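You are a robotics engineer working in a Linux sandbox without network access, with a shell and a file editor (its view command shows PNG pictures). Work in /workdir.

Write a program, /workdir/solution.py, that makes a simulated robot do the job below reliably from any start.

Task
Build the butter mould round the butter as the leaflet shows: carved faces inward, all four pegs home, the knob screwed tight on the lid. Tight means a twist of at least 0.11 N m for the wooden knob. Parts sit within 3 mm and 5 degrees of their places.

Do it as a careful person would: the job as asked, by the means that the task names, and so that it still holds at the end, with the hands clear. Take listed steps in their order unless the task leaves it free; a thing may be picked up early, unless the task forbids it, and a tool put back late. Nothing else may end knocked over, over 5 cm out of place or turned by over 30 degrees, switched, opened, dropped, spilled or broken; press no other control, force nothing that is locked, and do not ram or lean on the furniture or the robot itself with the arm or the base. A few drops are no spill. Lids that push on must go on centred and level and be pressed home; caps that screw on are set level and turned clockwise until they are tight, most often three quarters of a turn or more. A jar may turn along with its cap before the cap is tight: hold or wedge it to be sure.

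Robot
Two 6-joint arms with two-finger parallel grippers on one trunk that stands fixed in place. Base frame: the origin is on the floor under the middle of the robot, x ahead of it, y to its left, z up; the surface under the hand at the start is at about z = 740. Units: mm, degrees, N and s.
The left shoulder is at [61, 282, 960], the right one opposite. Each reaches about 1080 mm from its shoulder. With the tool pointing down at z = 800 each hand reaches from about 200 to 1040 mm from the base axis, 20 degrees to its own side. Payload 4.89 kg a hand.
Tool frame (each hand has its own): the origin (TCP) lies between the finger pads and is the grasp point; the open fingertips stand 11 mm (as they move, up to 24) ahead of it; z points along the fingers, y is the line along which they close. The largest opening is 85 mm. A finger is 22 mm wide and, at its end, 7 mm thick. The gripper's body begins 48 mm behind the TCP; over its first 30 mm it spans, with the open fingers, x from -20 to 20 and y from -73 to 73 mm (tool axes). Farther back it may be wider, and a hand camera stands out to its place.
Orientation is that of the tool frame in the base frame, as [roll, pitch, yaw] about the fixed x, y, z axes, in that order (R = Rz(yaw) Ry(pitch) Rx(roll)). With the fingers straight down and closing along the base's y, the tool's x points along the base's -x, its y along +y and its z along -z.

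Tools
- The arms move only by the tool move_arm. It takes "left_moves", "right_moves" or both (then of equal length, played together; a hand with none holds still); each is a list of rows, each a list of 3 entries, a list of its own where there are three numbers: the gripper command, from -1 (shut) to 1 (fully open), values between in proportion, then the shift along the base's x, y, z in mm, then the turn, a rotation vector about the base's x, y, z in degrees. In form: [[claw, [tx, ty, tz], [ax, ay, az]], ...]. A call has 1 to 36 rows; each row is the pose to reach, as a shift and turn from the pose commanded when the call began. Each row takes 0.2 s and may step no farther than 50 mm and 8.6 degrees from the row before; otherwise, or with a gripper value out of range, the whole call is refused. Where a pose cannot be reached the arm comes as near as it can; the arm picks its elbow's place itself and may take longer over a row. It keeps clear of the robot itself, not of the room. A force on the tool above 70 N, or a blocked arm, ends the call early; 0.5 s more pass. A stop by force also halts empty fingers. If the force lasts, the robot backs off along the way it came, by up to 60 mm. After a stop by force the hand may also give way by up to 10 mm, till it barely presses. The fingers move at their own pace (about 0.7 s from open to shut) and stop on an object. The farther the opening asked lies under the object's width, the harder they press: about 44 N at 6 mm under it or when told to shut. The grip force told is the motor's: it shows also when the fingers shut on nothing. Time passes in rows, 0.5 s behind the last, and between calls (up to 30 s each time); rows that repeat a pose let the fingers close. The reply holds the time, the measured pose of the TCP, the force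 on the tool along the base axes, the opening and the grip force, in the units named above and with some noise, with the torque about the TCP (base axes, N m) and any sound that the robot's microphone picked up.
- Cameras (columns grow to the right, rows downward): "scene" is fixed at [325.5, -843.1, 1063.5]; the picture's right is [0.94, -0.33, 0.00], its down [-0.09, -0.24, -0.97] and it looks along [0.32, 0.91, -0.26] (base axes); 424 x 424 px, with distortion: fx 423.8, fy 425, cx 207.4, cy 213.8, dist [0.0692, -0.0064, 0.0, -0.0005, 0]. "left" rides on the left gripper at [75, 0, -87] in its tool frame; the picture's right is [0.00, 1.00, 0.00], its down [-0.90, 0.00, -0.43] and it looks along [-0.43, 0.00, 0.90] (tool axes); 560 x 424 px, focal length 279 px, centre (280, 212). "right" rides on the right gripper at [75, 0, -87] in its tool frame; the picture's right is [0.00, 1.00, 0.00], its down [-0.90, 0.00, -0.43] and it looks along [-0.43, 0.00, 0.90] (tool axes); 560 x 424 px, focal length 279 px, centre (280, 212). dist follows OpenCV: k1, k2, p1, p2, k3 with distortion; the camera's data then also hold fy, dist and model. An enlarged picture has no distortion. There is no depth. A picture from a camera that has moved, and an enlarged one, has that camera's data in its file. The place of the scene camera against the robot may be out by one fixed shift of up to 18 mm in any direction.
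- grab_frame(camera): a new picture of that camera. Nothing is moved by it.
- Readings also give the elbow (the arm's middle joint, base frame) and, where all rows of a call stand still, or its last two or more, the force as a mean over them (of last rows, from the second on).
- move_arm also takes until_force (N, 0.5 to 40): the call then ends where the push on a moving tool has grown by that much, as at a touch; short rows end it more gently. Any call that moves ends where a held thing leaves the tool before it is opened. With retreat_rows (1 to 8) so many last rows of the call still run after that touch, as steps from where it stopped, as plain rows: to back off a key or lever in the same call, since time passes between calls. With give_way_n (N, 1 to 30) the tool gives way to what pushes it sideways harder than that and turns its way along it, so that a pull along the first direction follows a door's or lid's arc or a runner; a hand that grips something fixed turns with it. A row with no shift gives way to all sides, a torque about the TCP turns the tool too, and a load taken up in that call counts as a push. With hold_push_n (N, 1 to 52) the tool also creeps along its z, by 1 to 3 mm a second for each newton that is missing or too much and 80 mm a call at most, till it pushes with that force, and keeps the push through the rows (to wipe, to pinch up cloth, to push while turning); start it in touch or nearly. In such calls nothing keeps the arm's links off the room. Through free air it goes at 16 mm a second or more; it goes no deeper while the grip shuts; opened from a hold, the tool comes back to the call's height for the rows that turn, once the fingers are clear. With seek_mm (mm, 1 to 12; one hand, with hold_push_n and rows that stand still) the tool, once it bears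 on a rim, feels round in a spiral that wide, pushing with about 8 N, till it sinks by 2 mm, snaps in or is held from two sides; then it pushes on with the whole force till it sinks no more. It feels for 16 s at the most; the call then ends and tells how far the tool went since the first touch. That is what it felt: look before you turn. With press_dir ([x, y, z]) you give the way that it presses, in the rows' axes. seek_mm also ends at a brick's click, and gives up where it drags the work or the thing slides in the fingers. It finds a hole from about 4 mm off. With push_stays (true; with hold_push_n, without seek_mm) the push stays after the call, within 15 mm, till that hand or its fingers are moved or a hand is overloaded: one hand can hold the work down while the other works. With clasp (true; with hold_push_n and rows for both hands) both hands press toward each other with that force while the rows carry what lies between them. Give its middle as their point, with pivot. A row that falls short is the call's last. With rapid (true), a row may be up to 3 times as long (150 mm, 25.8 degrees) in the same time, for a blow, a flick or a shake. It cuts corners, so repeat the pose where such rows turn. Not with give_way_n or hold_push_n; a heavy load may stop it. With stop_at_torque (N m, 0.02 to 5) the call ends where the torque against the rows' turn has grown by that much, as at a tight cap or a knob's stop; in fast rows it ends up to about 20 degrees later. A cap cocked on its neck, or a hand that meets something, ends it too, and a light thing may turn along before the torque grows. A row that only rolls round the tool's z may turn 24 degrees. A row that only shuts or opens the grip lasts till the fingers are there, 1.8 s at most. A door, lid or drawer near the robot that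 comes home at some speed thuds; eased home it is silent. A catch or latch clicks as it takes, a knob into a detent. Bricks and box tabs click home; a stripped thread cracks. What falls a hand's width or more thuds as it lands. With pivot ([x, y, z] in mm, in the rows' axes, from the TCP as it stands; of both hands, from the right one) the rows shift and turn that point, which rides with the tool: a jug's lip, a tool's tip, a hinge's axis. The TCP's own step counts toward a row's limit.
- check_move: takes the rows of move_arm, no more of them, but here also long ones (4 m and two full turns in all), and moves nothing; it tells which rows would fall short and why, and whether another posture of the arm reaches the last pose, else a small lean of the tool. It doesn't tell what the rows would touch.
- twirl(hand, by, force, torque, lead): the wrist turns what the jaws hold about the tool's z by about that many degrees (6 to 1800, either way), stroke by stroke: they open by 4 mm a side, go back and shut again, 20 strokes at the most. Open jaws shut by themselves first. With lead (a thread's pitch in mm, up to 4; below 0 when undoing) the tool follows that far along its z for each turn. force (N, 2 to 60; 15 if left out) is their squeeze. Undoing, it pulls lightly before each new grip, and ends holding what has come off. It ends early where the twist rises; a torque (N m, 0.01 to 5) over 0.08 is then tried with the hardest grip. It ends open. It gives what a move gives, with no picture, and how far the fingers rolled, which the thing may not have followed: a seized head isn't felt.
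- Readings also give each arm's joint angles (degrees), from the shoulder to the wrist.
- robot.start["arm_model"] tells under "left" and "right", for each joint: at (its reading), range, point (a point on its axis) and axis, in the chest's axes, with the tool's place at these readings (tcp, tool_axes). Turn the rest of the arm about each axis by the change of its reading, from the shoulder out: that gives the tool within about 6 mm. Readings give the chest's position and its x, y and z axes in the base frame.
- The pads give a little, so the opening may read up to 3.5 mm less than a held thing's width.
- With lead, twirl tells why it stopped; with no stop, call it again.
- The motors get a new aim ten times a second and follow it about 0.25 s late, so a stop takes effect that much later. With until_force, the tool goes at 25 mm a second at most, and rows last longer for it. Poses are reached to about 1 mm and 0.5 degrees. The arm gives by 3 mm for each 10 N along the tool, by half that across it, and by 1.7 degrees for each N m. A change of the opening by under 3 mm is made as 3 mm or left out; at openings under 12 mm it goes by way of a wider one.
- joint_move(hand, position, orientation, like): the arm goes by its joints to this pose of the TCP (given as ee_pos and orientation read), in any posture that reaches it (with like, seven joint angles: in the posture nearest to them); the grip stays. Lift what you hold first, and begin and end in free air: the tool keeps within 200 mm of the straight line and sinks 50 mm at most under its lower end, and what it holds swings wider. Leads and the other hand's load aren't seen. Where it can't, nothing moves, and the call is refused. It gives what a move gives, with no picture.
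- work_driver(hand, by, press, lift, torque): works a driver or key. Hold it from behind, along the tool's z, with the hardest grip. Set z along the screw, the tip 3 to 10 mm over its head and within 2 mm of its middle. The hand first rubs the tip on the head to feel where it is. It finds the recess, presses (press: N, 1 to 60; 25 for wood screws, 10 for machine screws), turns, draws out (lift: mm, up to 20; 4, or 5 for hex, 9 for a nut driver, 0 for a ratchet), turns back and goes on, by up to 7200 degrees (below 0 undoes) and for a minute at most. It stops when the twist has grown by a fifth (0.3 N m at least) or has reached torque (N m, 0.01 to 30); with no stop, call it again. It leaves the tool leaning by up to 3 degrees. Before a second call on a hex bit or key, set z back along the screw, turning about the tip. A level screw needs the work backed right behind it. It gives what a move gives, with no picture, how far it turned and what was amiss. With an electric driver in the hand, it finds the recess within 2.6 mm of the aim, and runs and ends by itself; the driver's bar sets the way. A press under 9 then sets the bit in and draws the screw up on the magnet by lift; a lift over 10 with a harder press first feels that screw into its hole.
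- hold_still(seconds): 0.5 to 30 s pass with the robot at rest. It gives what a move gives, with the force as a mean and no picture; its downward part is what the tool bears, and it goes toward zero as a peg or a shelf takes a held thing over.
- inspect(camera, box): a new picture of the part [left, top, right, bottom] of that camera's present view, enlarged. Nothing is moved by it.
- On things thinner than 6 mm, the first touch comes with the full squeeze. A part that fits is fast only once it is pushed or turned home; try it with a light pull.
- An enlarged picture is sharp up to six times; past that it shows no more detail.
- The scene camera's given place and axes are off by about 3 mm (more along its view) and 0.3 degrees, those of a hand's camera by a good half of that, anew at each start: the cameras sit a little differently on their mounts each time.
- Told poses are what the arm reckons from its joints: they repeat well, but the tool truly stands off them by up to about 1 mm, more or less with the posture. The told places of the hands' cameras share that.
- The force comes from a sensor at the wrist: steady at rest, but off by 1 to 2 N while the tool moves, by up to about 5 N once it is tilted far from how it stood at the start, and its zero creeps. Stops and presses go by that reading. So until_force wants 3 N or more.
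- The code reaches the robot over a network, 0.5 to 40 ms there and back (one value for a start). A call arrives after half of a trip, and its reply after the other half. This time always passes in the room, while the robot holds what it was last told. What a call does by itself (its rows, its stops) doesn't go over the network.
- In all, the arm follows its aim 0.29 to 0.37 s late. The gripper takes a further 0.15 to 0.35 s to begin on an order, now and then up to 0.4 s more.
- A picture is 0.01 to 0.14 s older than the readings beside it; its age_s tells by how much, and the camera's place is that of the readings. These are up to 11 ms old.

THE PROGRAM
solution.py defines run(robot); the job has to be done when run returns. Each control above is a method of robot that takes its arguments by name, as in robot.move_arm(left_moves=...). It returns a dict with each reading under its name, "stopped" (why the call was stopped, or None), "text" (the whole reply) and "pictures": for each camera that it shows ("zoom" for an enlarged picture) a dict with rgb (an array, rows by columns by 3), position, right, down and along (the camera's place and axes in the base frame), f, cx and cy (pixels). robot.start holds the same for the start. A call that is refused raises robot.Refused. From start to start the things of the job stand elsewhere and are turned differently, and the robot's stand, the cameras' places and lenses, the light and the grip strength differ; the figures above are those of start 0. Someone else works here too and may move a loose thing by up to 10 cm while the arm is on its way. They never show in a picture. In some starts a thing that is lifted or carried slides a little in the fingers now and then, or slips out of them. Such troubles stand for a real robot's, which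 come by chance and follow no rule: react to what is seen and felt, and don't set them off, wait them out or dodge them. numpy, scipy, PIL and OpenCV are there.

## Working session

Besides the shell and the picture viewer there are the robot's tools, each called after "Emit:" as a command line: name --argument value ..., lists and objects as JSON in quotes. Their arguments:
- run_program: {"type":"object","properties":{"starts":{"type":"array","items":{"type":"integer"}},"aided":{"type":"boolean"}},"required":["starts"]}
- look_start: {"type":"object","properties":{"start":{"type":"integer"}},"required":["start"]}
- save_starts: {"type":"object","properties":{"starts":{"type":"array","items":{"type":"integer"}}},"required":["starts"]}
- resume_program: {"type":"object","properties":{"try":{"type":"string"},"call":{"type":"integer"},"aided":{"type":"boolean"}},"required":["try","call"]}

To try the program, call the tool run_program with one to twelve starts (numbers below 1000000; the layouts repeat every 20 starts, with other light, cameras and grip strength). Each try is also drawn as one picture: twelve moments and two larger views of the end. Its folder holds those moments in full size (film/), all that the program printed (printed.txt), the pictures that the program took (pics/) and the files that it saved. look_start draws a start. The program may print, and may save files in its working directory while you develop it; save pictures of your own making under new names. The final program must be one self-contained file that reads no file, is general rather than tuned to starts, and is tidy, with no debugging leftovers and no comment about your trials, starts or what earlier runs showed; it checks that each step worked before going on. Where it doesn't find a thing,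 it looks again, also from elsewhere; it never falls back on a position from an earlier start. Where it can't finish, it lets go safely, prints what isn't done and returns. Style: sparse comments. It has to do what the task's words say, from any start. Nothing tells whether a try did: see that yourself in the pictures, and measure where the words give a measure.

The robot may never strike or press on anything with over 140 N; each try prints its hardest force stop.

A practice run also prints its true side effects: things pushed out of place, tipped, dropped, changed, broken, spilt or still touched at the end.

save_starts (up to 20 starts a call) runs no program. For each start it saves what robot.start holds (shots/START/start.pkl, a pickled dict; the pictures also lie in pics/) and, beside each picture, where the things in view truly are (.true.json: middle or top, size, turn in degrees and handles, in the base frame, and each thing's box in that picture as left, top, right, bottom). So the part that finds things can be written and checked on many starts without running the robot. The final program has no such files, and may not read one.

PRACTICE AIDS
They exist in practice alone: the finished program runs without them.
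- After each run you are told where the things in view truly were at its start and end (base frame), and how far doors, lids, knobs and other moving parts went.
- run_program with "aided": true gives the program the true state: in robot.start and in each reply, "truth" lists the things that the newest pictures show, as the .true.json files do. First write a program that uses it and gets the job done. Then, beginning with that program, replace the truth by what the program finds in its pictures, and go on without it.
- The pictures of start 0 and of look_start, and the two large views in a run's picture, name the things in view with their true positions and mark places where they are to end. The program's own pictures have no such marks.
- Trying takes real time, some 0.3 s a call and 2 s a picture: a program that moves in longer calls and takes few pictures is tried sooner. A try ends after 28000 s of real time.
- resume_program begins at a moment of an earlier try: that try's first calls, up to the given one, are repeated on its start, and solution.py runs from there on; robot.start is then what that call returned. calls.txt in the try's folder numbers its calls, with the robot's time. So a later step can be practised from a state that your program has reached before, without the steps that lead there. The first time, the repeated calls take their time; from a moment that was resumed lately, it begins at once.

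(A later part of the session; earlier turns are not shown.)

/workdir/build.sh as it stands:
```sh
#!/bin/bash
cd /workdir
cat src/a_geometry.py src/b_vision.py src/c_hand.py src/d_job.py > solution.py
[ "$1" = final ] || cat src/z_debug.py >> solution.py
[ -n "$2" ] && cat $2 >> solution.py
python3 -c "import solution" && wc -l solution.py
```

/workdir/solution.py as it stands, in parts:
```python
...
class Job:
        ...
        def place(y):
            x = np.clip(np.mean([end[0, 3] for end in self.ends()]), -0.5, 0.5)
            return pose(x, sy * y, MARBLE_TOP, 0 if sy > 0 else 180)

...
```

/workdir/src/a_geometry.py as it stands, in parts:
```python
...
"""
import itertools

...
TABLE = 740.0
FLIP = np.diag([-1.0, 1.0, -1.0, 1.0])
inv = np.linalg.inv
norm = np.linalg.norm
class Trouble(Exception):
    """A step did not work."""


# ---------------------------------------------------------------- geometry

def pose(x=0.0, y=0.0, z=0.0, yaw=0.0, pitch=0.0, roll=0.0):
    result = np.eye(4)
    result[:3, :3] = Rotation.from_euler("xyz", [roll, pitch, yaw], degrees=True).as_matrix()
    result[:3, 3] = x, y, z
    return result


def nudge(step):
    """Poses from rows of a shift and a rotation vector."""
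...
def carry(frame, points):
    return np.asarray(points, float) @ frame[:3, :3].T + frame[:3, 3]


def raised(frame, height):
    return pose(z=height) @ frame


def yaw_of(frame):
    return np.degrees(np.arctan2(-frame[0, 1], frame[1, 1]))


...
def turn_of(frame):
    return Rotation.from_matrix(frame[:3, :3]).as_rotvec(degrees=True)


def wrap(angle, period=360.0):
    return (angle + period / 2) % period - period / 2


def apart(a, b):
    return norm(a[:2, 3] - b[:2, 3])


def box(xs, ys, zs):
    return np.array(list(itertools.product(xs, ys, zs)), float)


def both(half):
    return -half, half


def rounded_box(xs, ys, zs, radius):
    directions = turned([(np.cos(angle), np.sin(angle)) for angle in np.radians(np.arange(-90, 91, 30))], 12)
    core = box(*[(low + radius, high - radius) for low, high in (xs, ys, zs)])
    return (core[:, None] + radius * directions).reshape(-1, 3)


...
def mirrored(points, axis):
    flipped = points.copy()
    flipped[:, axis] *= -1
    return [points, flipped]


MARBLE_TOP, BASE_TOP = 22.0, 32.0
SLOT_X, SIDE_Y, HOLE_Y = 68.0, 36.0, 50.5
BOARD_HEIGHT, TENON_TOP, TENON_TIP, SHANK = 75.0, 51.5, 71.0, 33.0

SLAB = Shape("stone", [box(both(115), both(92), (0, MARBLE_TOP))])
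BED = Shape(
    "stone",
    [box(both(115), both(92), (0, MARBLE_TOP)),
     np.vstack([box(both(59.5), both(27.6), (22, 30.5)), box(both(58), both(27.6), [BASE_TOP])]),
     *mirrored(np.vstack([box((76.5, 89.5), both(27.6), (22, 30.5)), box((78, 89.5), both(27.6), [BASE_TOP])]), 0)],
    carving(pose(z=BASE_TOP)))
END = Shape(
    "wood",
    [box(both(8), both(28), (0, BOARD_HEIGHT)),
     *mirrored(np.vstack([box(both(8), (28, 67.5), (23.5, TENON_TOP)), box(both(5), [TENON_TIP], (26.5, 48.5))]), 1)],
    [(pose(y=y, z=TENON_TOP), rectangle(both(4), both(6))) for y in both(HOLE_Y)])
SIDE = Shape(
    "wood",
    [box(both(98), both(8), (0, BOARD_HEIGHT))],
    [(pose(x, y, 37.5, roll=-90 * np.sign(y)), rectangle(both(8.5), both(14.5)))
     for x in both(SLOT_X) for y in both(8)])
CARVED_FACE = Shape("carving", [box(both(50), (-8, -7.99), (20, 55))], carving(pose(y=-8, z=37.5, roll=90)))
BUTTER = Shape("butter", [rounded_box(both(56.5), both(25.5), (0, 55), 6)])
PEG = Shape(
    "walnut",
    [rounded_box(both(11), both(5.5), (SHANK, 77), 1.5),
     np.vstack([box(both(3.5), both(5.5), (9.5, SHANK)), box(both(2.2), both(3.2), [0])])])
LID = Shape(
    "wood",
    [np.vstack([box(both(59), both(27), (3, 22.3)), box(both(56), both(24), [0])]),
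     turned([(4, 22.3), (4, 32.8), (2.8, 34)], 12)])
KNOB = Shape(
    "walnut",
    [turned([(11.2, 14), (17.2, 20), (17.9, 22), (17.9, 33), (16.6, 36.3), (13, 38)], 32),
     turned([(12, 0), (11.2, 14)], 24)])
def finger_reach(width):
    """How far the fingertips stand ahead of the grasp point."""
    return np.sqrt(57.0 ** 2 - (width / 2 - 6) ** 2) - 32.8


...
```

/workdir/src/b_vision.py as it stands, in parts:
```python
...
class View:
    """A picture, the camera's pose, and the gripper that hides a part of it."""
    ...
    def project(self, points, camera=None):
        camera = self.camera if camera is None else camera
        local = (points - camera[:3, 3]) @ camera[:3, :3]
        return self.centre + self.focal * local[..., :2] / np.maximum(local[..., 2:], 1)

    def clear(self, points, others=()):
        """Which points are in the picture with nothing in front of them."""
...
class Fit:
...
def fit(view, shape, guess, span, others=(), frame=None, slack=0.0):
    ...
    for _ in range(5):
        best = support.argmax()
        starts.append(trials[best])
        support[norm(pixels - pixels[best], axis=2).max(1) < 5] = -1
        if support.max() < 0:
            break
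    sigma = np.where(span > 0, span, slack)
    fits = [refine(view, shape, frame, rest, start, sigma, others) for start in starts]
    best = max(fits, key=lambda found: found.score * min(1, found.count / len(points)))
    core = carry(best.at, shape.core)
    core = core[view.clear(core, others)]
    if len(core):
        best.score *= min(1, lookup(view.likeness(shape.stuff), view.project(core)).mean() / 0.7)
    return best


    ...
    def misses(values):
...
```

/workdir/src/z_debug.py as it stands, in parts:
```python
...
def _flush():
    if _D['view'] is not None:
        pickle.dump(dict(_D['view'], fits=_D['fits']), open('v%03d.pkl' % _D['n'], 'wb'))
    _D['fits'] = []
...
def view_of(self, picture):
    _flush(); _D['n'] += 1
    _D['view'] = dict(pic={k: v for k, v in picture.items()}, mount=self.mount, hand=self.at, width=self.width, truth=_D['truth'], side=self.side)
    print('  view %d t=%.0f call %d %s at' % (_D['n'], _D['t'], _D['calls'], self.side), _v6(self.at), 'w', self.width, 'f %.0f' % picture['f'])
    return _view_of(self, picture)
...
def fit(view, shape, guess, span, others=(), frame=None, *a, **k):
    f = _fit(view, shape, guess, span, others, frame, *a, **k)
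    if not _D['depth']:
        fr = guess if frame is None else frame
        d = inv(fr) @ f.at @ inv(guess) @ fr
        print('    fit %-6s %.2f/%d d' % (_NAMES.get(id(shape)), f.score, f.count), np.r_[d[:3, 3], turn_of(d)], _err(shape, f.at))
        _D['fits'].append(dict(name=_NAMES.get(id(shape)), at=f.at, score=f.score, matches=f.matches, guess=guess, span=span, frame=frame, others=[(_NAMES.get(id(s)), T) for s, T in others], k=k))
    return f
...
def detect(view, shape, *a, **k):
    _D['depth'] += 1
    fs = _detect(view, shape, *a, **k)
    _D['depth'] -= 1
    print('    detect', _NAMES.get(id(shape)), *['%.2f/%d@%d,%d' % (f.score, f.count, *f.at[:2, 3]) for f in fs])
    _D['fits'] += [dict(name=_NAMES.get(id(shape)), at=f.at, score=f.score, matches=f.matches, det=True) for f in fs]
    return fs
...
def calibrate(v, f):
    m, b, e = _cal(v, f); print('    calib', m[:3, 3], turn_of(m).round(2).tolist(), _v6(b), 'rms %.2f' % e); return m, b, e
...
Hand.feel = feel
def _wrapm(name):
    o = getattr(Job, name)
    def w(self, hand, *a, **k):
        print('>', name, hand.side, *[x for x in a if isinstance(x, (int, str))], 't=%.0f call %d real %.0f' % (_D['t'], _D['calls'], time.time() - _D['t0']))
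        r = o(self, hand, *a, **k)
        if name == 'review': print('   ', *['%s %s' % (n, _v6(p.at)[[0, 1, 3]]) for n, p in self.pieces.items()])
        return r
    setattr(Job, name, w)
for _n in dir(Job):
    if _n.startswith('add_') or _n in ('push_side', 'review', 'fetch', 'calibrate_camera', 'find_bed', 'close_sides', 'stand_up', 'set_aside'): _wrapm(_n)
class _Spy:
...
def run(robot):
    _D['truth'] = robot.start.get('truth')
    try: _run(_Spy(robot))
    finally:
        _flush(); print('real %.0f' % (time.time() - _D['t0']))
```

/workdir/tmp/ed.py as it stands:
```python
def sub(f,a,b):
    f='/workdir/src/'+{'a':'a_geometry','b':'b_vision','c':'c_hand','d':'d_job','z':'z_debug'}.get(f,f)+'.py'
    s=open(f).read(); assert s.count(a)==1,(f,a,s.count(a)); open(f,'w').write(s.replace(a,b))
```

```bash
cd /workdir; python3 - <<'EOF'
exec(open('/workdir/tmp/ed.py').read())
sub('a','''    [box(both(115), both(92), (0, MARBLE_TOP)),
     np.vstack([box(both(59.5), both(27.6), (22, 30.5)), box(both(58), both(27.6), [BASE_TOP])]),
     *mirrored(np.vstack([box((76.5, 89.5), both(27.6), (22, 30.5)), box((78, 89.5), both(27.6), [BASE_TOP])]), 0)],''',
'''    [np.vstack([box(both(115), both(92), (0, 21.5)), box(both(114.5), both(91.5), [MARBLE_TOP])]),
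     np.vstack([box(both(59.5), both(27.7), (22, 31)), box(both(58), both(27.7), [BASE_TOP])]),
     *mirrored(np.vstack([box((76, 90), both(27.7), (22, 31)), box((77.5, 90), both(27.7), [BASE_TOP])]), 0)],''')
sub('a','22.0, 32.0','22.0, 32.5')
sub('a','75.0, 51.5, 71.0','75.0, 51.8, 71.0')
sub('a','(28, 67.5), (23.5, TENON_TOP)), box(both(5), [TENON_TIP], (26.5, 48.5))','(28, 67.5), (24, TENON_TOP)), box(both(5.6), [TENON_TIP], (26.4, 49.4))')
sub('a','rounded_box(both(56.5), both(25.5), (0, 55), 6)','rounded_box(both(56.7), both(25.6), (0, 55), 6)')
sub('a','box(both(3.5), both(5.5), (9.5, SHANK)), box(both(2.2), both(3.2), [0])','box(both(3.7), both(5.5), (9.5, SHANK)), box(both(2.4), both(3), [0])')
sub('b','''    best = max(fits, key=lambda found: found.score * min(1, found.count / len(points)))
''','''
    def merit(found):
        strayed = norm(view.project(carry(found.at, points)) - view.project(carry(guess, points)), axis=1).mean()
        return found.score * min(1, found.count / len(points)) - min(0.08, 0.02 * strayed)

    best = max(fits, key=merit)
''')
EOF
cat > src/c_hand.py <<'EOF'
# ---------------------------------------------------------------- hands

CRUISE = 965.0


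class Hand:
    """One arm: straight moves, the fingers and the camera."""

    def __init__(self, robot, side):
        self.robot, self.side = robot, side
        self.sign = 1 if side == "left" else -1
        self.mount = np.eye(4)
        self.read(robot.start)
        self.aim, self.opening = self.at, 85.0
        self.wide = self.view_of(robot.start["pictures"][side])
        self.lens = inv(self.at) @ self.wide.told
        self.load = None

    def read(self, reply):
        side = self.side
        self.at = pose(*reply[side + "_ee_pos"], *reply[side + "_orientation"][::-1]) @ FLIP
        self.width = reply[side + "_grip_width"]
        self.squeeze = reply[side + "_finger_force"]
        self.stopped = reply["stopped"]

    def heading(self, target):
        """The yaw at which the last joint is at zero with the hand at the target."""
        x, y = target[0, 3] - 60, target[1, 3] - 420 * self.sign
        return np.degrees(np.arctan2(y, x) + self.sign * np.arcsin(127 / max(np.hypot(x, y), 150)))

    def wrist(self, target):
        return wrap(yaw_of(target) - self.heading(target))

    def easiest(self, targets):
        return min(targets, key=lambda target: abs(self.wrist(target)))

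    def send(self, poses, **stops):
        claw = float(np.clip(self.opening / 42.5 - 1, -1, 1))
        rows = [[claw, (at[:3, 3] - self.aim[:3, 3]).tolist(), turn_of(at @ inv(self.aim)).tolist()] for at in poses]
        self.read(self.robot.move_arm(**{self.side + "_moves": rows}, **stops))

    def path(self, target, step):
        """The next rows toward the target, turning the way the wrist can go, and whether they reach it."""
        start = self.aim
        turn = self.heading(target) + self.wrist(target) - self.heading(start) - self.wrist(start)
        lean = turn_of(pose(yaw=-turn) @ target @ inv(start))
        shift = target[:3, 3] - start[:3, 3]
        count = int(max(norm(shift) / step, (abs(turn) + norm(lean)) / 8)) + 1
        poses = []
        for share in np.arange(1, count + 1) / count:
            at = pose(yaw=turn * share) @ nudge(np.r_[0, 0, 0, lean * share]) @ start
            at[:3, 3] = start[:3, 3] + shift * share
            poses.append(at)
        limit = 20 if abs(turn) > 150 else 34
        return poses[:limit], count <= limit

    def check_grip(self):
        if abs(self.width - self.load.kind.width) > 3 or self.squeeze < 0.8:
            load, self.load = self.load, None
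            raise Dropped(load.kind, self.at)

    def handle_stop(self):
        """Goes on after a stop only if the load merely slid in the fingers."""
        self.aim = self.at
        if not (self.load and "left the tool" in self.stopped):
            raise Trouble("the %s arm was stopped: %s" % (self.side, self.stopped))
        self.send([self.aim])
        self.check_grip()

    def go(self, target, step=45.0, settle=0):
        """Moves through free air."""
        for _ in range(10):
            poses, last = self.path(target, min(step, self.load.kind.pace) if self.load else step)
            self.send(poses + poses[-1:] * settle)
            self.aim = poses[-1]
            error = self.at[:3, 3] - self.aim[:3, 3]
            if self.stopped:
                self.handle_stop()
            elif norm(error) > 2 or norm(turn_of(self.at @ inv(self.aim))) > 1.2:
                self.aim = self.at
            else:
                self.aim = pose(*error / 3) @ self.aim
                if last:
                    return
        raise Trouble("the %s arm cannot reach its place" % self.side)

    def feel(self, target, force, step=4.0):
        """Moves until it touches something; returns how far short of the target it ended."""
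        way = (target - self.aim)[:3, 3]
        way /= norm(way) + 1e-9
        last = False
        while not last:
            poses, last = self.path(target, step)
            self.send(poses, until_force=force)
            if not self.stopped:
                self.aim = poses[-1]
            elif "as was asked" in self.stopped:
                self.aim = pose(*way * (way @ (self.at - self.aim)[:3, 3])) @ self.aim
                break
            else:
                self.handle_stop()
                last = False
        return way @ (target - self.at)[:3, 3]

    def grip(self, opening):
        self.opening = opening
        self.send([self.aim])

    def grip_softly(self, width):
        """Ends on the jaws' smallest step, asking no less than they reach, so that they do not drive on."""
        for gap in (0.8, 0.6, 0.3, 0, -0.3, -1, -2, -3):
            self.grip(width + 6)
            self.grip(width + gap)
            start = self.width
            for step in (2.1, 2.3, 2.5, 2.8):
                self.grip(start - step)
                if self.width < start - 1:
                    break
            if self.squeeze > 2.1:
                return

    def rise(self, height=CRUISE, step=45.0):
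        if self.aim[2, 3] < height - 3:
            self.go(raised(self.aim, height - self.aim[2, 3]), step)

    def travel(self, target, opening=None):
        """Goes up, across and down to the target, and comes to rest there."""
        far = apart(self.aim, target) > 12 or norm(turn_of(target @ inv(self.aim))) > 12
        if far:
            self.rise()
        if opening is not None and not self.load:
            self.opening = opening
        if far and target[2, 3] < CRUISE - 3:
            self.go(raised(target, CRUISE - target[2, 3]))
        self.go(target, settle=2)

    def park(self):
        spot = pose(400, 480 * self.sign, 1080)
        if apart(self.aim, spot) > 10:
            self.travel(spot, 85)

    def view_of(self, picture):
        return View(picture, self.mount, self.at, self.width)

    def look(self, points=None):
        """A picture, enlarged round the points if any are given."""
        if points is not None:
            pixels = self.wide.project(points, self.at @ self.lens)
            low, high = np.maximum(pixels.min(0) - 25, 0), np.minimum(pixels.max(0) + 25, self.wide.size)
            if (high - low).min() > 40 and ((high - low) / self.wide.size).max() < 0.8:
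                reply = self.robot.inspect(camera=self.side, box=[int(edge) for edge in (*low, *high)])
                return self.view_of(reply["pictures"]["zoom"])
        return self.view_of(self.robot.grab_frame(camera=self.side)["pictures"][self.side])


EOF
cat > src/d_job.py <<'EOF'
# ---------------------------------------------------------------- the job

class Kind:
    """A sort of part: how it stands at first, how it is gripped and how far it may stray on the bed.

    foot is the height of its foot over the table, tips that of the fingertips over its foot.
    """

    def __init__(self, name, shape, foot, width, tips, yaws, play, offset=0.0, pace=45.0):
        self.name, self.shape, self.width, self.pace = name, shape, width, pace
        self.rest = pose(z=TABLE + foot)
        self.play = np.array([play[0], play[1], 0, 0, 0, play[2]])
        self.height = shape.bounds[:, 2].max()
        self.grasps = [pose(yaw=yaw) @ pose(offset, 0, tips + finger_reach(width)) for yaw in yaws]


END_BOARD = Kind("end board", END, 8, 16, 45, (90, -90), (1.5, 8, 2))
COLD_BUTTER = Kind("butter", BUTTER, 4, 50, 22, (0, 180), (4, 4, 3), pace=25)
CARVED_SIDE = Kind("carved side", SIDE, 8, 16, 47, (0, 180), (6, 8, 3), offset=-15)
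LOCKING_PEG = Kind("peg", PEG, 7, 11, 60.5, (0, 180), (3, 3, 4))
MOULD_LID = Kind("lid", LID, 0, 54, 12.8, (0, 180), (3, 3, 3))
WOODEN_KNOB = Kind("knob", KNOB, 0, 35.5, 21, range(0, 360, 30), (3, 3, 0))

HALF_TURN = pose(yaw=180)
SEEN, SURE = 0.5, 0.62
THREAD_PITCH = 1.25
KNOB_TORQUE = 0.25


class Load:
    """A held part, its pose in the hand and where it was picked up."""

    def __init__(self, kind, seat, source):
        self.kind, self.seat, self.source = kind, seat, source


class Piece:
    """A part that is on the bed, and its pose in the bed's frame."""

    def __init__(self, kind, at):
        self.kind, self.at = kind, at
        self.seen = False


class Job:
    def __init__(self, robot):
        self.robot = robot
        self.hands = {side: Hand(robot, side) for side in ("left", "right")}
        self.bed = None
        self.pieces = {}
        self.leads = collections.defaultdict(list)
        self.misses = collections.Counter()

    def take_turn(self, side):
        for name, hand in self.hands.items():
            if name != side:
                hand.park()
        return self.hands[side]

    # ---- looking

    def obstacles(self, hand, but=None, bed=None):
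        bed = self.bed if bed is None else bed
        things = [(piece.kind.shape, bed @ piece.at) for piece in self.pieces.values() if piece is not but]
        if hand.load:
            things.append((hand.load.kind.shape, hand.at @ hand.load.seat))
        return things

    @staticmethod
    def lookouts(hand):
        spots = [(x, y * hand.sign, 1080, 0) for x, y in ((500, 280), (700, 280), (820, 400), (560, 20), (560, 500))]
        spots += [(x, y * hand.sign, 1040, 70 * hand.sign) for y in (420, 160) for x in (450, 620, 780)]
        return [pose(*spot) for spot in spots]

    def find_bed(self, hand):
        first = pose(580, 0, 1060) if self.bed is None else pose(*self.bed[:2, 3], 1060)
        for lookout in [first, first @ pose(yaw=60 * hand.sign)] + self.lookouts(hand):
            hand.travel(lookout, 85)
            view = hand.look()
            held = self.obstacles(hand)[len(self.pieces):]
            for slab in detect(view, SLAB, pose(z=TABLE), lookout[:2, 3], 280, held, limit=4):
                guess = slab.at
                if self.bed is not None and abs(wrap(yaw_of(guess) - yaw_of(self.bed))) > 90:
                    guess = guess @ HALF_TURN
                found = fit(view, BED, guess, (5, 5, 2, 0, 0, 2), self.obstacles(hand, bed=guess))
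                if found.score > SURE and found.count > 50:
                    self.bed = pose(*found.at[:2, 3], TABLE, yaw_of(found.at))
                    return
        raise Trouble("the marble bed was not found")

    def calibrate_camera(self, hand):
        if self.bed is None:
            self.find_bed(hand)
        poses = [self.bed @ pose(z=200, yaw=yaw) for yaw in (0, 90, 180, 270)]
        poses = sorted(sorted(poses, key=lambda at: abs(hand.wrist(at)))[:3], key=hand.wrist)
        views, fits = [], []
        hand.travel(poses[0], 85)
        for at in poses:
            hand.go(at, settle=2)
            views.append(hand.look())
            fits.append(fit(views[-1], BED, self.bed, (7, 7, 4, 0, 0, 2), slack=0.7))
        if min(found.score for found in fits) > SURE:
            mount, bed, error = calibrate(views, fits)
            if error < 0.6:
                hand.mount, self.bed = mount, pose(*bed[:2, 3], TABLE, yaw_of(bed))
                return
        self.bed = None
        raise Trouble("the %s camera could not be calibrated" % hand.side)

    def measure(self, hand, view, names=()):
        """Updates the bed and the named pieces from a view; False if the bed is not where it was."""
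        found = fit(view, BED, self.bed, (3, 3, 0, 0, 0, 1), self.obstacles(hand))
        if found.score < SURE or found.count < 25:
            return False
        self.bed = found.at
        for name in names:
            piece = self.pieces[name]
            guess, others = self.bed @ piece.at, self.obstacles(hand, piece)
            found = fit(view, piece.kind.shape, guess, piece.kind.play, others)
            if found.score < SURE:
                farther = fit(view, piece.kind.shape, guess, 3 * piece.kind.play, others)
                found = farther if farther.score > found.score + 0.15 else found
            piece.seen = found.score > SEEN
            if piece.seen:
                piece.at = inv(self.bed) @ found.at
        return True

    def review(self, hand, turn=0):
        """Measures the mould from above."""
        for _ in range(3):
            hand.travel(hand.easiest([self.bed @ pose(z=215, yaw=turn + yaw) for yaw in (0, 180)]), 85)
            if self.measure(hand, hand.look(), list(self.pieces)):
                return
            self.find_bed(hand)
        raise Trouble("the mould could not be measured")

    def on_mould(self, at):
        local = inv(self.bed) @ at
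        return abs(local[0, 3]) < 110 and abs(local[1, 3]) < 90

    # ---- picking

    def candidates(self, hand, kind):
        """Places where such a part seems to be: those seen before, then from a search."""
        leads = self.leads[kind]
        lookouts, second_looks = self.lookouts(hand), 2
        while leads or lookouts:
            if leads:
                at = leads.pop(0)
                yield at
                if second_looks:
                    second_looks -= 1
                    leads.clear()
                    lookouts.insert(0, pose(*at[:2, 3], 1040))
                continue
            lookout = lookouts.pop(0)
            hand.travel(lookout, 85)
            fits = detect(hand.look(), kind.shape, kind.rest, lookout[:2, 3], 330, self.obstacles(hand),
                          turns=1 if kind is WOODEN_KNOB else 180, limit=8)
            leads += [found.at for found in fits
                      if found.score > SURE and found.count > 30 and not self.on_mould(found.at)]
            if kind is CARVED_SIDE:
                leads.sort(key=lambda at: at[0, 3])

    def carved_way(self, hand, at):
        """The side's pose with its carved face toward its -y, or None if no carving shows."""
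        for guess in sorted((at, at @ HALF_TURN), key=lambda face: -face[0, 1]):
            hand.travel(guess @ pose(0, -90, 190, 90), 85)
            view = hand.look(carry(guess, SIDE.bounds))
            if fit(view, CARVED_FACE, guess, (4, 3, 2, 0, 0, 2)).score > SEEN + 0.05:
                return guess
        return None

    def fetch(self, hand, kind, goals):
        """Finds and picks up a part, with a grasp that lets the wrist bring it to one of the goals."""
        if hand.load:
            return
        for at in self.candidates(hand, kind):
            if kind is CARVED_SIDE:
                at = self.carved_way(hand, at)
                if at is None:
                    continue
            grasps = sorted(kind.grasps, key=lambda g: max(
                abs(hand.wrist(at @ g)), min(abs(hand.wrist(self.bed @ goal @ g)) for goal in goals)))
            grasp = grasps[3 * self.misses[kind] % 9 if kind is WOODEN_KNOB else 0]
            at = self.close_in(hand, kind, at, grasp)
            if at is not None:
                self.take(hand, kind, at, grasp)
                hand.go(raised(hand.aim, 40), 15)
                hand.rise()
                return
        raise Trouble("no %s was found" % kind.name)

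    def close_in(self, hand, kind, at, grasp):
        """Measures the part from just above it."""
        hand.travel(raised(at @ grasp, kind.height - grasp[2, 3] + 50), kind.width + 14)
        view = hand.look(carry(at, kind.shape.bounds))
        found = fit(view, kind.shape, at, (7, 7, 0, 0, 0, 3 * kind.play[5]), self.obstacles(hand))
        return found.at if found.score > SURE else None

    def take(self, hand, kind, at, grasp):
        """Lowers the open fingers round the part and shuts them."""
        target = at @ grasp
        hand.travel(raised(target, kind.height - grasp[2, 3] + 30), kind.width + 14)
        if hand.feel(target, 6, 5) > 2:
            self.misses[kind] += 1
            raise Trouble("the fingers met something beside the %s" % kind.name)
        if kind is COLD_BUTTER:
            hand.grip_softly(51)
        else:
            hand.grip(0)
        if abs(hand.width - kind.width) > 3:
            hand.grip(kind.width + 14)
            raise Trouble("the fingers missed the %s" % kind.name)
        x, _, z = (inv(hand.at) @ target)[:3, 3]
        hand.load = Load(kind, pose(x, 0, z) @ inv(grasp), at)

    @staticmethod
    def check_load(hand, view):
        """Sees whether the part has slid in the fingers: straight down, or else in any way."""
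        hand.check_grip()
        load = hand.load
        guess = hand.at @ load.seat
        sunk = fit(view, load.kind.shape, guess, (0, 0, 12, 0, 0, 0), frame=hand.at, slack=0.15)
        if sunk.score < SURE + 0.05:
            swung = fit(view, load.kind.shape, guess, (8, 0, 15, 0, 20, 0), frame=hand.at, slack=0.15)
            if swung.score > max(sunk.score + 0.15, SURE):
                load.seat = inv(hand.at) @ swung.at
                return
        drop = (inv(hand.at) @ sunk.at - load.seat)[2, 3]
        if sunk.score > SEEN and abs(drop) > 1.5:
            load.seat = raised(load.seat, drop)

    # ---- placing

    def hover(self, hand, goal, height, names, turns):
        """Holds the part above its goal, measures both, and returns the hand's pose at the goal.

        goal() gives the part's place in the bed's frame from the latest measurements.
        """
        def target():
            return hand.easiest([self.bed @ goal() @ pose(yaw=yaw) @ inv(hand.load.seat) for yaw in turns])

        for _ in range(5):
            before = target()
            hand.travel(raised(before, height))
            view = hand.look()
            self.check_load(hand, view)
            if not self.measure(hand, view, names):
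                self.find_bed(hand)
                continue
            change = inv(before) @ target()
            if norm(change[:2, 3]) < 3 and norm(turn_of(change)) < 2:
                return target()
        raise Trouble("the %s does not come to rest over its place" % hand.load.kind.name)

    def seat(self, hand, goal, start, force, names=(), turns=(0, 180), margin=3.5):
        """Lowers the held part from start mm above its place until it bears there.

        Where it sticks higher than the margin, it is tried a little farther along the fingers' faces.
        """
        for shift in (0, 0, 2, -2, 4, -4):
            target = self.hover(hand, goal, start + 8, names, turns) @ pose(shift)
            hand.go(raised(target, start), 20, settle=1)
            if hand.feel(raised(target, 5), force, 3) < 1.5:
                hand.feel(raised(target, -5 - force / 2), force, 1.2 if force > 4 else 0.8)
            if (hand.at - target)[2, 3] < margin:
                hand.check_grip()
                return
            hand.go(raised(target, start + 8), 15)
        raise Trouble("the %s does not go into its place" % hand.load.kind.name)

    @staticmethod
    def release(hand):
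        width, hand.load = hand.load.kind.width, None
        hand.grip(width + 10)
        hand.go(raised(hand.aim, 35), 15)

    def confirm(self, hand, name, kind, goal, tolerance):
        """Looks, from two sides if need be, whether the part that was let go is in its place."""
        piece = self.pieces[name] = Piece(kind, goal())
        for turn in (0, 90):
            self.review(hand, turn)
            off = inv(goal()) @ piece.at
            if piece.seen and (np.abs(off[:2, 3]) < tolerance).all() and abs(yaw_of(off)) < 4:
                return
        del self.pieces[name]
        if piece.seen:
            self.leads[kind].insert(0, self.bed @ piece.at)
        raise Trouble("the %s is not in its place" % kind.name)

    def add_end(self, hand, sx):
        def slot():
            return pose(SLOT_X * sx, 0, MARBLE_TOP)

        self.fetch(hand, END_BOARD, [slot(), slot() @ HALF_TURN])
        self.seat(hand, slot, 20, 16)
        self.release(hand)
        self.confirm(hand, "end %+d" % sx, END_BOARD, slot, (2, 5))

    def add_butter(self, hand):
        def base():
            return pose(z=BASE_TOP)

        self.fetch(hand, COLD_BUTTER, [base(), base() @ HALF_TURN])
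        self.seat(hand, base, 72, 4, margin=10)
        self.release(hand)
        self.confirm(hand, "butter", COLD_BUTTER, base, (2.5, 2.5))

    def ends(self):
        return [self.pieces["end %+d" % sx].at for sx in (1, -1)]

    def side_place(self, sy, distance):
        """A side's pose in line with the tenons, at a distance from the middle of the end boards."""
        x = np.clip(np.mean([end[0, 3] for end in self.ends()]), -0.5, 0.5)
        y = max(sy * end[1, 3] for end in self.ends()) + distance
        return pose(x, sy * y, MARBLE_TOP, 0 if sy > 0 else 180)

    def add_side(self, hand, sy):
        """Stands a side on the marble, clear of the tenons."""
        def beside():
            return self.side_place(sy, TENON_TIP + 12)

        self.fetch(hand, CARVED_SIDE, [beside()])
        self.seat(hand, beside, 72, 5, ("end +1", "end -1"), turns=(0,), margin=25)
        self.release(hand)
        self.confirm(hand, "side %+d" % sy, CARVED_SIDE, beside, (20, 8))

    def thread_side(self, hand, sy):
        """Slides a standing side over the tenons, as far as the inner finger lets it."""
        piece = self.pieces["side %+d" % sy]
        if hand.load:
            self.release(hand)
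            self.review(hand)
        at, ends = self.bed @ piece.at, self.ends()
        grasp = min((pose(z=CARVED_SIDE.grasps[0][2, 3], yaw=yaw) for yaw in (0, 180)),
                    key=lambda g: abs(hand.wrist(at @ g)))
        self.take(hand, CARVED_SIDE, at, grasp)
        lined_up, threaded = self.side_place(sy, TENON_TIP + 10), self.side_place(sy, 58)
        if sy * piece.at[1, 3] > sy * lined_up[1, 3] - 4:
            hand.feel(self.bed @ lined_up @ inv(hand.load.seat), 8, 3)
        hand.feel(self.bed @ threaded @ inv(hand.load.seat), 6, 3)
        piece.at = inv(self.bed) @ hand.at @ hand.load.seat
        self.release(hand)
        self.review(hand)
        if sy * piece.at[1, 3] > min(sy * end[1, 3] for end in self.ends()) + TENON_TIP + 2:
            raise Trouble("the side does not go over the tenons")

    def push_side(self, hand, sy):
        """Pushes a side home with the fingertips, level with the base so that it does not tip."""
        piece = self.pieces["side %+d" % sy]
        lean, opening = 13.0, 45.0

        def fingertips(y, z):
            frame = self.bed @ pose(0, sy * (y + 8 + 10.6), z + 1.7, roll=-sy * lean)
            return hand.easiest([frame @ pose(z=finger_reach(opening), yaw=yaw) for yaw in (90, -90)])

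        start = sy * piece.at[1, 3] + 7
        hand.travel(fingertips(start, MARBLE_TOP + 80), opening)
        if (hand.feel(fingertips(start, MARBLE_TOP + 5), 6, 5) > 2
                or hand.feel(fingertips(start, MARBLE_TOP - 2.5), 4, 1.2) > 5):
            raise Trouble("the fingers met something beside the side")
        level = MARBLE_TOP + max((hand.at - fingertips(start, MARBLE_TOP))[2, 3], 0) + 1.8
        hand.go(fingertips(start, level))
        hand.feel(fingertips(SIDE_Y + 3, level), 8, 3)
        hand.feel(fingertips(SIDE_Y - 1.5, level), 5, 1)
        hand.go(fingertips(start, level + 5), 15)
        piece.at = pose(piece.at[0, 3], sy * SIDE_Y, MARBLE_TOP, 0 if sy > 0 else 180)
        self.review(hand)

    def slack(self, sy):
        """How far the side stands out from home, or hides the holes, at its worse end."""
        side = self.pieces["side %+d" % sy].at
        faces = sorted(carry(side, [(x, 8, 0) for x in both(SLOT_X)]), key=lambda point: -point[0])
        return max(sy * face[1] - SIDE_Y - 8 - min(0, sy * end[1, 3]) for face, end in zip(faces, self.ends()))

    def close_sides(self, hand):
        for _ in range(5):
            if max(self.slack(1), self.slack(-1)) < 1.5:
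                return
            self.push_side(hand, max((1, -1), key=lambda sy: sy * self.pieces["side %+d" % sy].at[1, 3]))
        if max(self.slack(1), self.slack(-1)) > 2.5:
            raise Trouble("the sides do not close")

    def add_peg(self, hand, sx, sy):
        end, side = "end %+d" % sx, "side %+d" % sy

        def hole():
            x, y, _ = carry(self.pieces[end].at, (0, sy * HOLE_Y, 0))
            face = sy * carry(self.pieces[side].at, (sy * x, 8, 0))[1]
            y = np.clip((face + sy * y + 6) / 2, sy * y - 0.5, sy * y + 1.5)
            return pose(x, sy * y, MARBLE_TOP + TENON_TOP - SHANK)

        self.fetch(hand, LOCKING_PEG, [hole(), hole() @ HALF_TURN])
        self.seat(hand, hole, 60, 14, (end, side), margin=2.5)
        self.release(hand)
        self.confirm(hand, "peg %+d %+d" % (sx, sy), LOCKING_PEG, hole, (4, 4))

    def add_lid(self, hand):
        walls = ("end +1", "end -1", "side +1", "side -1")

        def opening():
            sides = [self.pieces[name].at for name in walls[2:]]
            return pose(np.mean([end[0, 3] for end in self.ends()]), np.mean([side[1, 3] for side in sides]),
                        BASE_TOP + COLD_BUTTER.height, np.mean([wrap(yaw_of(side), 180) for side in sides]))

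        self.fetch(hand, MOULD_LID, [opening(), opening() @ HALF_TURN])
        self.seat(hand, opening, 36, 4, walls)
        self.release(hand)
        self.confirm(hand, "lid", MOULD_LID, opening, (3, 3))

    def twirl(self, hand, by):
        """Turns the knob on; True once it resists with the torque asked for."""
        start = hand.aim
        reply = self.robot.twirl(hand=hand.side, by=by, force=15, torque=KNOB_TORQUE, lead=THREAD_PITCH)
        hand.read(reply)
        hand.aim, hand.opening = hand.at, hand.width
        hand.go(raised(start, (hand.at - start)[2, 3]), settle=1)
        return "rose to the torque" in reply["text"]

    def add_knob(self, hand):
        def on_stud():
            return self.pieces["lid"].at @ pose(z=29.8)

        def screwed_down():
            return self.pieces["lid"].at @ pose(z=22.3)

        self.fetch(hand, WOODEN_KNOB, [on_stud() @ pose(yaw=yaw) for yaw in range(0, 360, 30)])
        self.seat(hand, on_stud, 30, 5, ("lid",), turns=range(0, 360, 30), margin=2.5)
        start, hand.load = hand.at, None
        if not any(self.twirl(hand, 720) for _ in range(6)) or not self.twirl(hand, 90):
            raise Trouble("the knob does not tighten")
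        sunk = (start - hand.at)[2, 3]
        hand.go(raised(hand.aim, 35), 15)
        self.confirm(hand, "knob", WOODEN_KNOB, screwed_down, (3, 3))
        print("sunk", sunk)

    # ---- the whole

    def attempt(self, step, hand, *where):
        for tries_left in range(3, -1, -1):
            try:
                return step(hand, *where)
            except Trouble as trouble:
                if not tries_left or isinstance(trouble, Dropped):
                    raise
                print("Trying again:", trouble)
                hand.rise()

    def build(self):
        left = self.take_turn("left")
        self.attempt(self.calibrate_camera, left)
        right = self.take_turn("right")
        self.attempt(self.calibrate_camera, right)
        for sx in (1, -1):
            self.attempt(self.add_end, right, sx)
        self.take_turn("left")
        self.attempt(self.add_butter, left)
        for sy in (1, -1):
            for step in (self.add_side, self.thread_side, self.push_side):
                self.attempt(step, left, sy)
        self.attempt(self.close_sides, left)
        self.take_turn("right")
        for sx, sy in ((1, 1), (-1, -1), (1, -1), (-1, 1)):
            self.attempt(self.add_peg, right, sx, sy)
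        self.attempt(self.add_lid, right)
        self.attempt(self.add_knob, right)
        right.park()


def run(robot):
    job = Job(robot)
    try:
        job.build()
        print("The mould is built.")
    except (Trouble, robot.Refused) as trouble:
        print("Not finished:", trouble)
        for hand in job.hands.values():
            hand.look()
EOF
python3 - <<'EOF'
exec(open('/workdir/tmp/ed.py').read())
sub('a','import itertools','import collections\nimport itertools')
sub('a','''    """A step did not work."""
''','''    """A step did not work."""


class Dropped(Trouble):
    """A part has left the fingers."""

    def __init__(self, kind, at):
        super().__init__("the %s slipped out of the fingers" % kind.name)
        self.kind, self.at = kind, at
''')
sub('z',"""def _wrapm(name):""","""_grip = Hand.grip
def grip(self, o):
    _grip(self, o); print('    grip %.1f -> w %.1f ff %.1f' % (o, self.width, self.squeeze))
Hand.grip = grip
def _wrapm(name):""")
sub('z',"'push_side', ","'push_side', 'thread_side', ")
sub('z',"'w', self.width, 'f %.0f'","'w', self.width, 'ff', self.squeeze, 'f %.0f'")
sub('z',"        _flush(); print('real","        _flush(); print('\\n'*3+'.'*2600); print('real")
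EOF
sed -i 's/^        _flush(); print(.\\n.\*3.*$/        _flush(); print("real %.0f" % (time.time() - _D["t0"]))/' src/z_debug.py; tail -3 src/z_debug.py; ./build.sh
```

```text
    try: _run(_Spy(robot))
    finally:
        _flush(); print("real %.0f" % (time.time() - _D["t0"]))
1207 solution.py
```

```bash
cd /workdir; ls; wc -l src/*; cat build.sh; cat src/a_geometry.py
```

```text
build.sh
pics
runs
shots
solution.py
src
start0
tmp
  246 src/a_geometry.py
  245 src/b_vision.py
  155 src/c_hand.py
  479 src/d_job.py
   82 src/z_debug.py
 1207 total
#!/bin/bash
cd /workdir
cat src/a_geometry.py src/b_vision.py src/c_hand.py src/d_job.py > solution.py
[ "$1" = final ] || cat src/z_debug.py >> solution.py
[ -n "$2" ] && cat $2 >> solution.py
python3 -c "import solution" && wc -l solution.py
"""Builds the butter mould: end boards, butter, carved sides, pegs, lid, knob.

Parts are found and measured by fitting the edges of their models to hand-camera pictures.
Poses are 4 x 4 matrices in mm, angles are in degrees. A part's origin is the middle of its
foot. A hand's frame is its tool frame turned so that z is up when the fingers point down.
"""
import collections
import itertools

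import cv2
import numpy as np
from scipy.optimize import least_squares
from scipy.spatial import ConvexHull
from scipy.spatial.transform import Rotation

TABLE = 740.0
FLIP = np.diag([-1.0, 1.0, -1.0, 1.0])
inv = np.linalg.inv
norm = np.linalg.norm


class Trouble(Exception):
    """A step did not work."""


class Dropped(Trouble):
    """A part has left the fingers."""

    def __init__(self, kind, at):
        super().__init__("the %s slipped out of the fingers" % kind.name)
        self.kind, self.at = kind, at


# ---------------------------------------------------------------- geometry

def pose(x=0.0, y=0.0, z=0.0, yaw=0.0, pitch=0.0, roll=0.0):
    result = np.eye(4)
    result[:3, :3] = Rotation.from_euler("xyz", [roll, pitch, yaw], degrees=True).as_matrix()
    result[:3, 3] = x, y, z
    return result


def nudge(step):
    """Poses from rows of a shift and a rotation vector."""
    step = np.asarray(step, float)
    result = np.zeros(step.shape[:-1] + (4, 4))
    result[..., :3, :3] = Rotation.from_rotvec(step[..., 3:], degrees=True).as_matrix()
    result[..., :3, 3] = step[..., :3]
    result[..., 3, 3] = 1
    return result


def carry(frame, points):
    return np.asarray(points, float) @ frame[:3, :3].T + frame[:3, 3]


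def raised(frame, height):
    return pose(z=height) @ frame


def yaw_of(frame):
    return np.degrees(np.arctan2(-frame[0, 1], frame[1, 1]))


def tilt_of(frame):
    return np.degrees(np.arccos(np.clip(frame[2, 2], -1, 1)))


def turn_of(frame):
    return Rotation.from_matrix(frame[:3, :3]).as_rotvec(degrees=True)


def wrap(angle, period=360.0):
    return (angle + period / 2) % period - period / 2


def apart(a, b):
    return norm(a[:2, 3] - b[:2, 3])


def box(xs, ys, zs):
    return np.array(list(itertools.product(xs, ys, zs)), float)


def both(half):
    return -half, half


def rounded_box(xs, ys, zs, radius):
    directions = turned([(np.cos(angle), np.sin(angle)) for angle in np.radians(np.arange(-90, 91, 30))], 12)
    core = box(*[(low + radius, high - radius) for low, high in (xs, ys, zs)])
    return (core[:, None] + radius * directions).reshape(-1, 3)


def ring(rx, ry, count):
    angles = np.linspace(0, 2 * np.pi, count, endpoint=False)
    return np.column_stack([rx * np.cos(angles), ry * np.sin(angles)])


def turned(profile, count):
    return np.array([(x, y, z) for radius, z in profile for x, y in ring(radius, radius, count)])


def rectangle(xs, ys):
    return np.array([(xs[0], ys[0]), (xs[1], ys[0]), (xs[1], ys[1]), (xs[0], ys[1])], float)


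def planes_of(points):
    return np.unique(ConvexHull(points).equations.round(5), axis=0)


def hidden_by(planes, eye, points):
    """Which of the lines from the eye to the points pass through a convex solid."""
    start = planes[:, :3] @ eye + planes[:, 3]
    rate = (points - eye) @ planes[:, :3].T
    crossing = -start / np.where(np.abs(rate) < 1e-9, 1e-9, rate)
    enter = np.where(rate < 0, crossing, 0).max(1)
    leave = np.where(rate >= 0, crossing, 1).min(1)
    return (np.minimum(leave, 1) - np.maximum(enter, 0)) * norm(points - eye, axis=1) > 0.6


class Shape:
    """Convex solids, outlines drawn on their faces, and sample points along all their edges.

    A mark is (frame, outline): the outline lies in the frame's xy plane and faces along its z.
    The core is a cloud of inner points, at which the colour is checked.
    """

    def __init__(self, stuff, solids, marks=()):
        self.stuff = stuff
        self.corners = np.vstack(solids)
        low, high = self.corners.min(0), self.corners.max(0)
        self.middle = (low + high) / 2
        self.bounds = box(*zip(low, high))
        self.solids = [planes_of(points) for points in solids]
        cloud = np.random.default_rng(0).uniform(low, high, (200, 3))
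        self.core = np.array([point for point in cloud if self._within(self.solids, point)])
        rows = []
        for index, points in enumerate(solids):
            others = self.solids[:index] + self.solids[index + 1:]
            for edge in self._hull_edges(points):
                rows += [row for row in self._samples(*edge) if not self._within(others, row[0])]
        for frame, outline in marks:
            points = carry(frame, np.column_stack([outline, np.zeros(len(outline))]))
            for start, end in zip(points, np.roll(points, 1, axis=0)):
                rows += self._samples(start, end, frame[:3, 2], frame[:3, 2], True)
        self.points, self.along, self.left, self.right, self.sharp = map(np.array, zip(*rows))

    @staticmethod
    def _hull_edges(points):
        hull = ConvexHull(points)
        for face, neighbours in enumerate(hull.neighbors):
            for other in neighbours[neighbours > face]:
                left, right = hull.equations[face, :3], hull.equations[other, :3]
                if left @ right < 0.9999:
                    start, end = points[np.intersect1d(hull.simplices[face], hull.simplices[other])]
                    yield start, end, left, right, left @ right < 0.5

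    @staticmethod
    def _samples(start, end, left, right, sharp):
        length = norm(end - start)
        count = int(2.2 * np.sqrt(length)) if length > 5 else 1
        return [(start + (end - start) * (k + 1) / (count + 1), (end - start) / length, left, right, sharp)
                for k in range(count)]

    @staticmethod
    def _within(solids, point):
        return any((planes[:, :3] @ point + planes[:, 3]).max() < 0.05 for planes in solids)

    def seen_from(self, eye):
        """Indices of the samples on outlines and creases that an eye in the shape's frame sees."""
        ray = eye - self.points
        ray /= norm(ray, axis=1, keepdims=True)
        left, right = (ray * self.left).sum(1), (ray * self.right).sum(1)
        creases = self.sharp & (left > 0.06) & (right > 0.06)
        index = np.flatnonzero(((left > 0) != (right > 0)) | creases)
        for planes in self.solids:
            index = index[~hidden_by(planes, eye, self.points[index] + 0.1 * ray[index])]
        return index


def carving(frame):
    spots = [((0, 0), 4.0, 4.0)] + [(centre, 3.75, 3.75) for centre in ring(11.6, 11.6, 8)]
    spots += [((sx * x, y), 3.5, 2.25) for sx in (-1, 1) for x in (25.1, 33.1, 41.1) for y in both(4.2)]
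    return [(frame, ring(rx * 1.05, ry * 1.05, 8) + centre) for centre, rx, ry in spots]


def mirrored(points, axis):
    flipped = points.copy()
    flipped[:, axis] *= -1
    return [points, flipped]


MARBLE_TOP, BASE_TOP = 22.0, 32.5
SLOT_X, SIDE_Y, HOLE_Y = 68.0, 36.0, 50.5
BOARD_HEIGHT, TENON_TOP, TENON_TIP, SHANK = 75.0, 51.8, 71.0, 33.0

SLAB = Shape("stone", [box(both(115), both(92), (0, MARBLE_TOP))])
BED = Shape(
    "stone",
    [np.vstack([box(both(115), both(92), (0, 21.5)), box(both(114.5), both(91.5), [MARBLE_TOP])]),
     np.vstack([box(both(59.5), both(27.7), (22, 31)), box(both(58), both(27.7), [BASE_TOP])]),
     *mirrored(np.vstack([box((76, 90), both(27.7), (22, 31)), box((77.5, 90), both(27.7), [BASE_TOP])]), 0)],
    carving(pose(z=BASE_TOP)))
END = Shape(
    "wood",
    [box(both(8), both(28), (0, BOARD_HEIGHT)),
     *mirrored(np.vstack([box(both(8), (28, 67.5), (24, TENON_TOP)), box(both(5.6), [TENON_TIP], (26.4, 49.4))]), 1)],
    [(pose(y=y, z=TENON_TOP), rectangle(both(4), both(6))) for y in both(HOLE_Y)])
SIDE = Shape(
    "wood",
    [box(both(98), both(8), (0, BOARD_HEIGHT))],
    [(pose(x, y, 37.5, roll=-90 * np.sign(y)), rectangle(both(8.5), both(14.5)))
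     for x in both(SLOT_X) for y in both(8)])
CARVED_FACE = Shape("carving", [box(both(50), (-8, -7.99), (20, 55))], carving(pose(y=-8, z=37.5, roll=90)))
BUTTER = Shape("butter", [rounded_box(both(56.7), both(25.6), (0, 55), 6)])
PEG = Shape(
    "walnut",
    [rounded_box(both(11), both(5.5), (SHANK, 77), 1.5),
     np.vstack([box(both(3.7), both(5.5), (9.5, SHANK)), box(both(2.4), both(3), [0])])])
LID = Shape(
    "wood",
    [np.vstack([box(both(59), both(27), (3, 22.3)), box(both(56), both(24), [0])]),
     turned([(4, 22.3), (4, 32.8), (2.8, 34)], 12)])
KNOB = Shape(
    "walnut",
    [turned([(11.2, 14), (17.2, 20), (17.9, 22), (17.9, 33), (16.6, 36.3), (13, 38)], 32),
     turned([(12, 0), (11.2, 14)], 24)])


def finger_reach(width):
    """How far the fingertips stand ahead of the grasp point."""
    return np.sqrt(57.0 ** 2 - (width / 2 - 6) ** 2) - 32.8


def gripper_solids(width):
    half, tip = width / 2, -finger_reach(width)
    finger = [
        box(both(11.5), (half + 0.3, half + 14), (tip - 0.5, tip + 40)),
        box(both(14.5), (half - 1, half + 33), (tip + 38, tip + 60)),
        np.vstack([box(both(20), (half - 1, half + 14), [tip + 52]), box(both(20), (4, 22), [90])]),
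        np.vstack([box(both(18), (half + 16, half + 33), [tip + 48]), box(both(18), (50, 78), (65, 95))])]
    body = np.vstack([box(both(14), both(25), [49]), box(both(22), both(42), (70, 100))])
    return [body] + [solid for points in finger for solid in mirrored(points, 1)]
```

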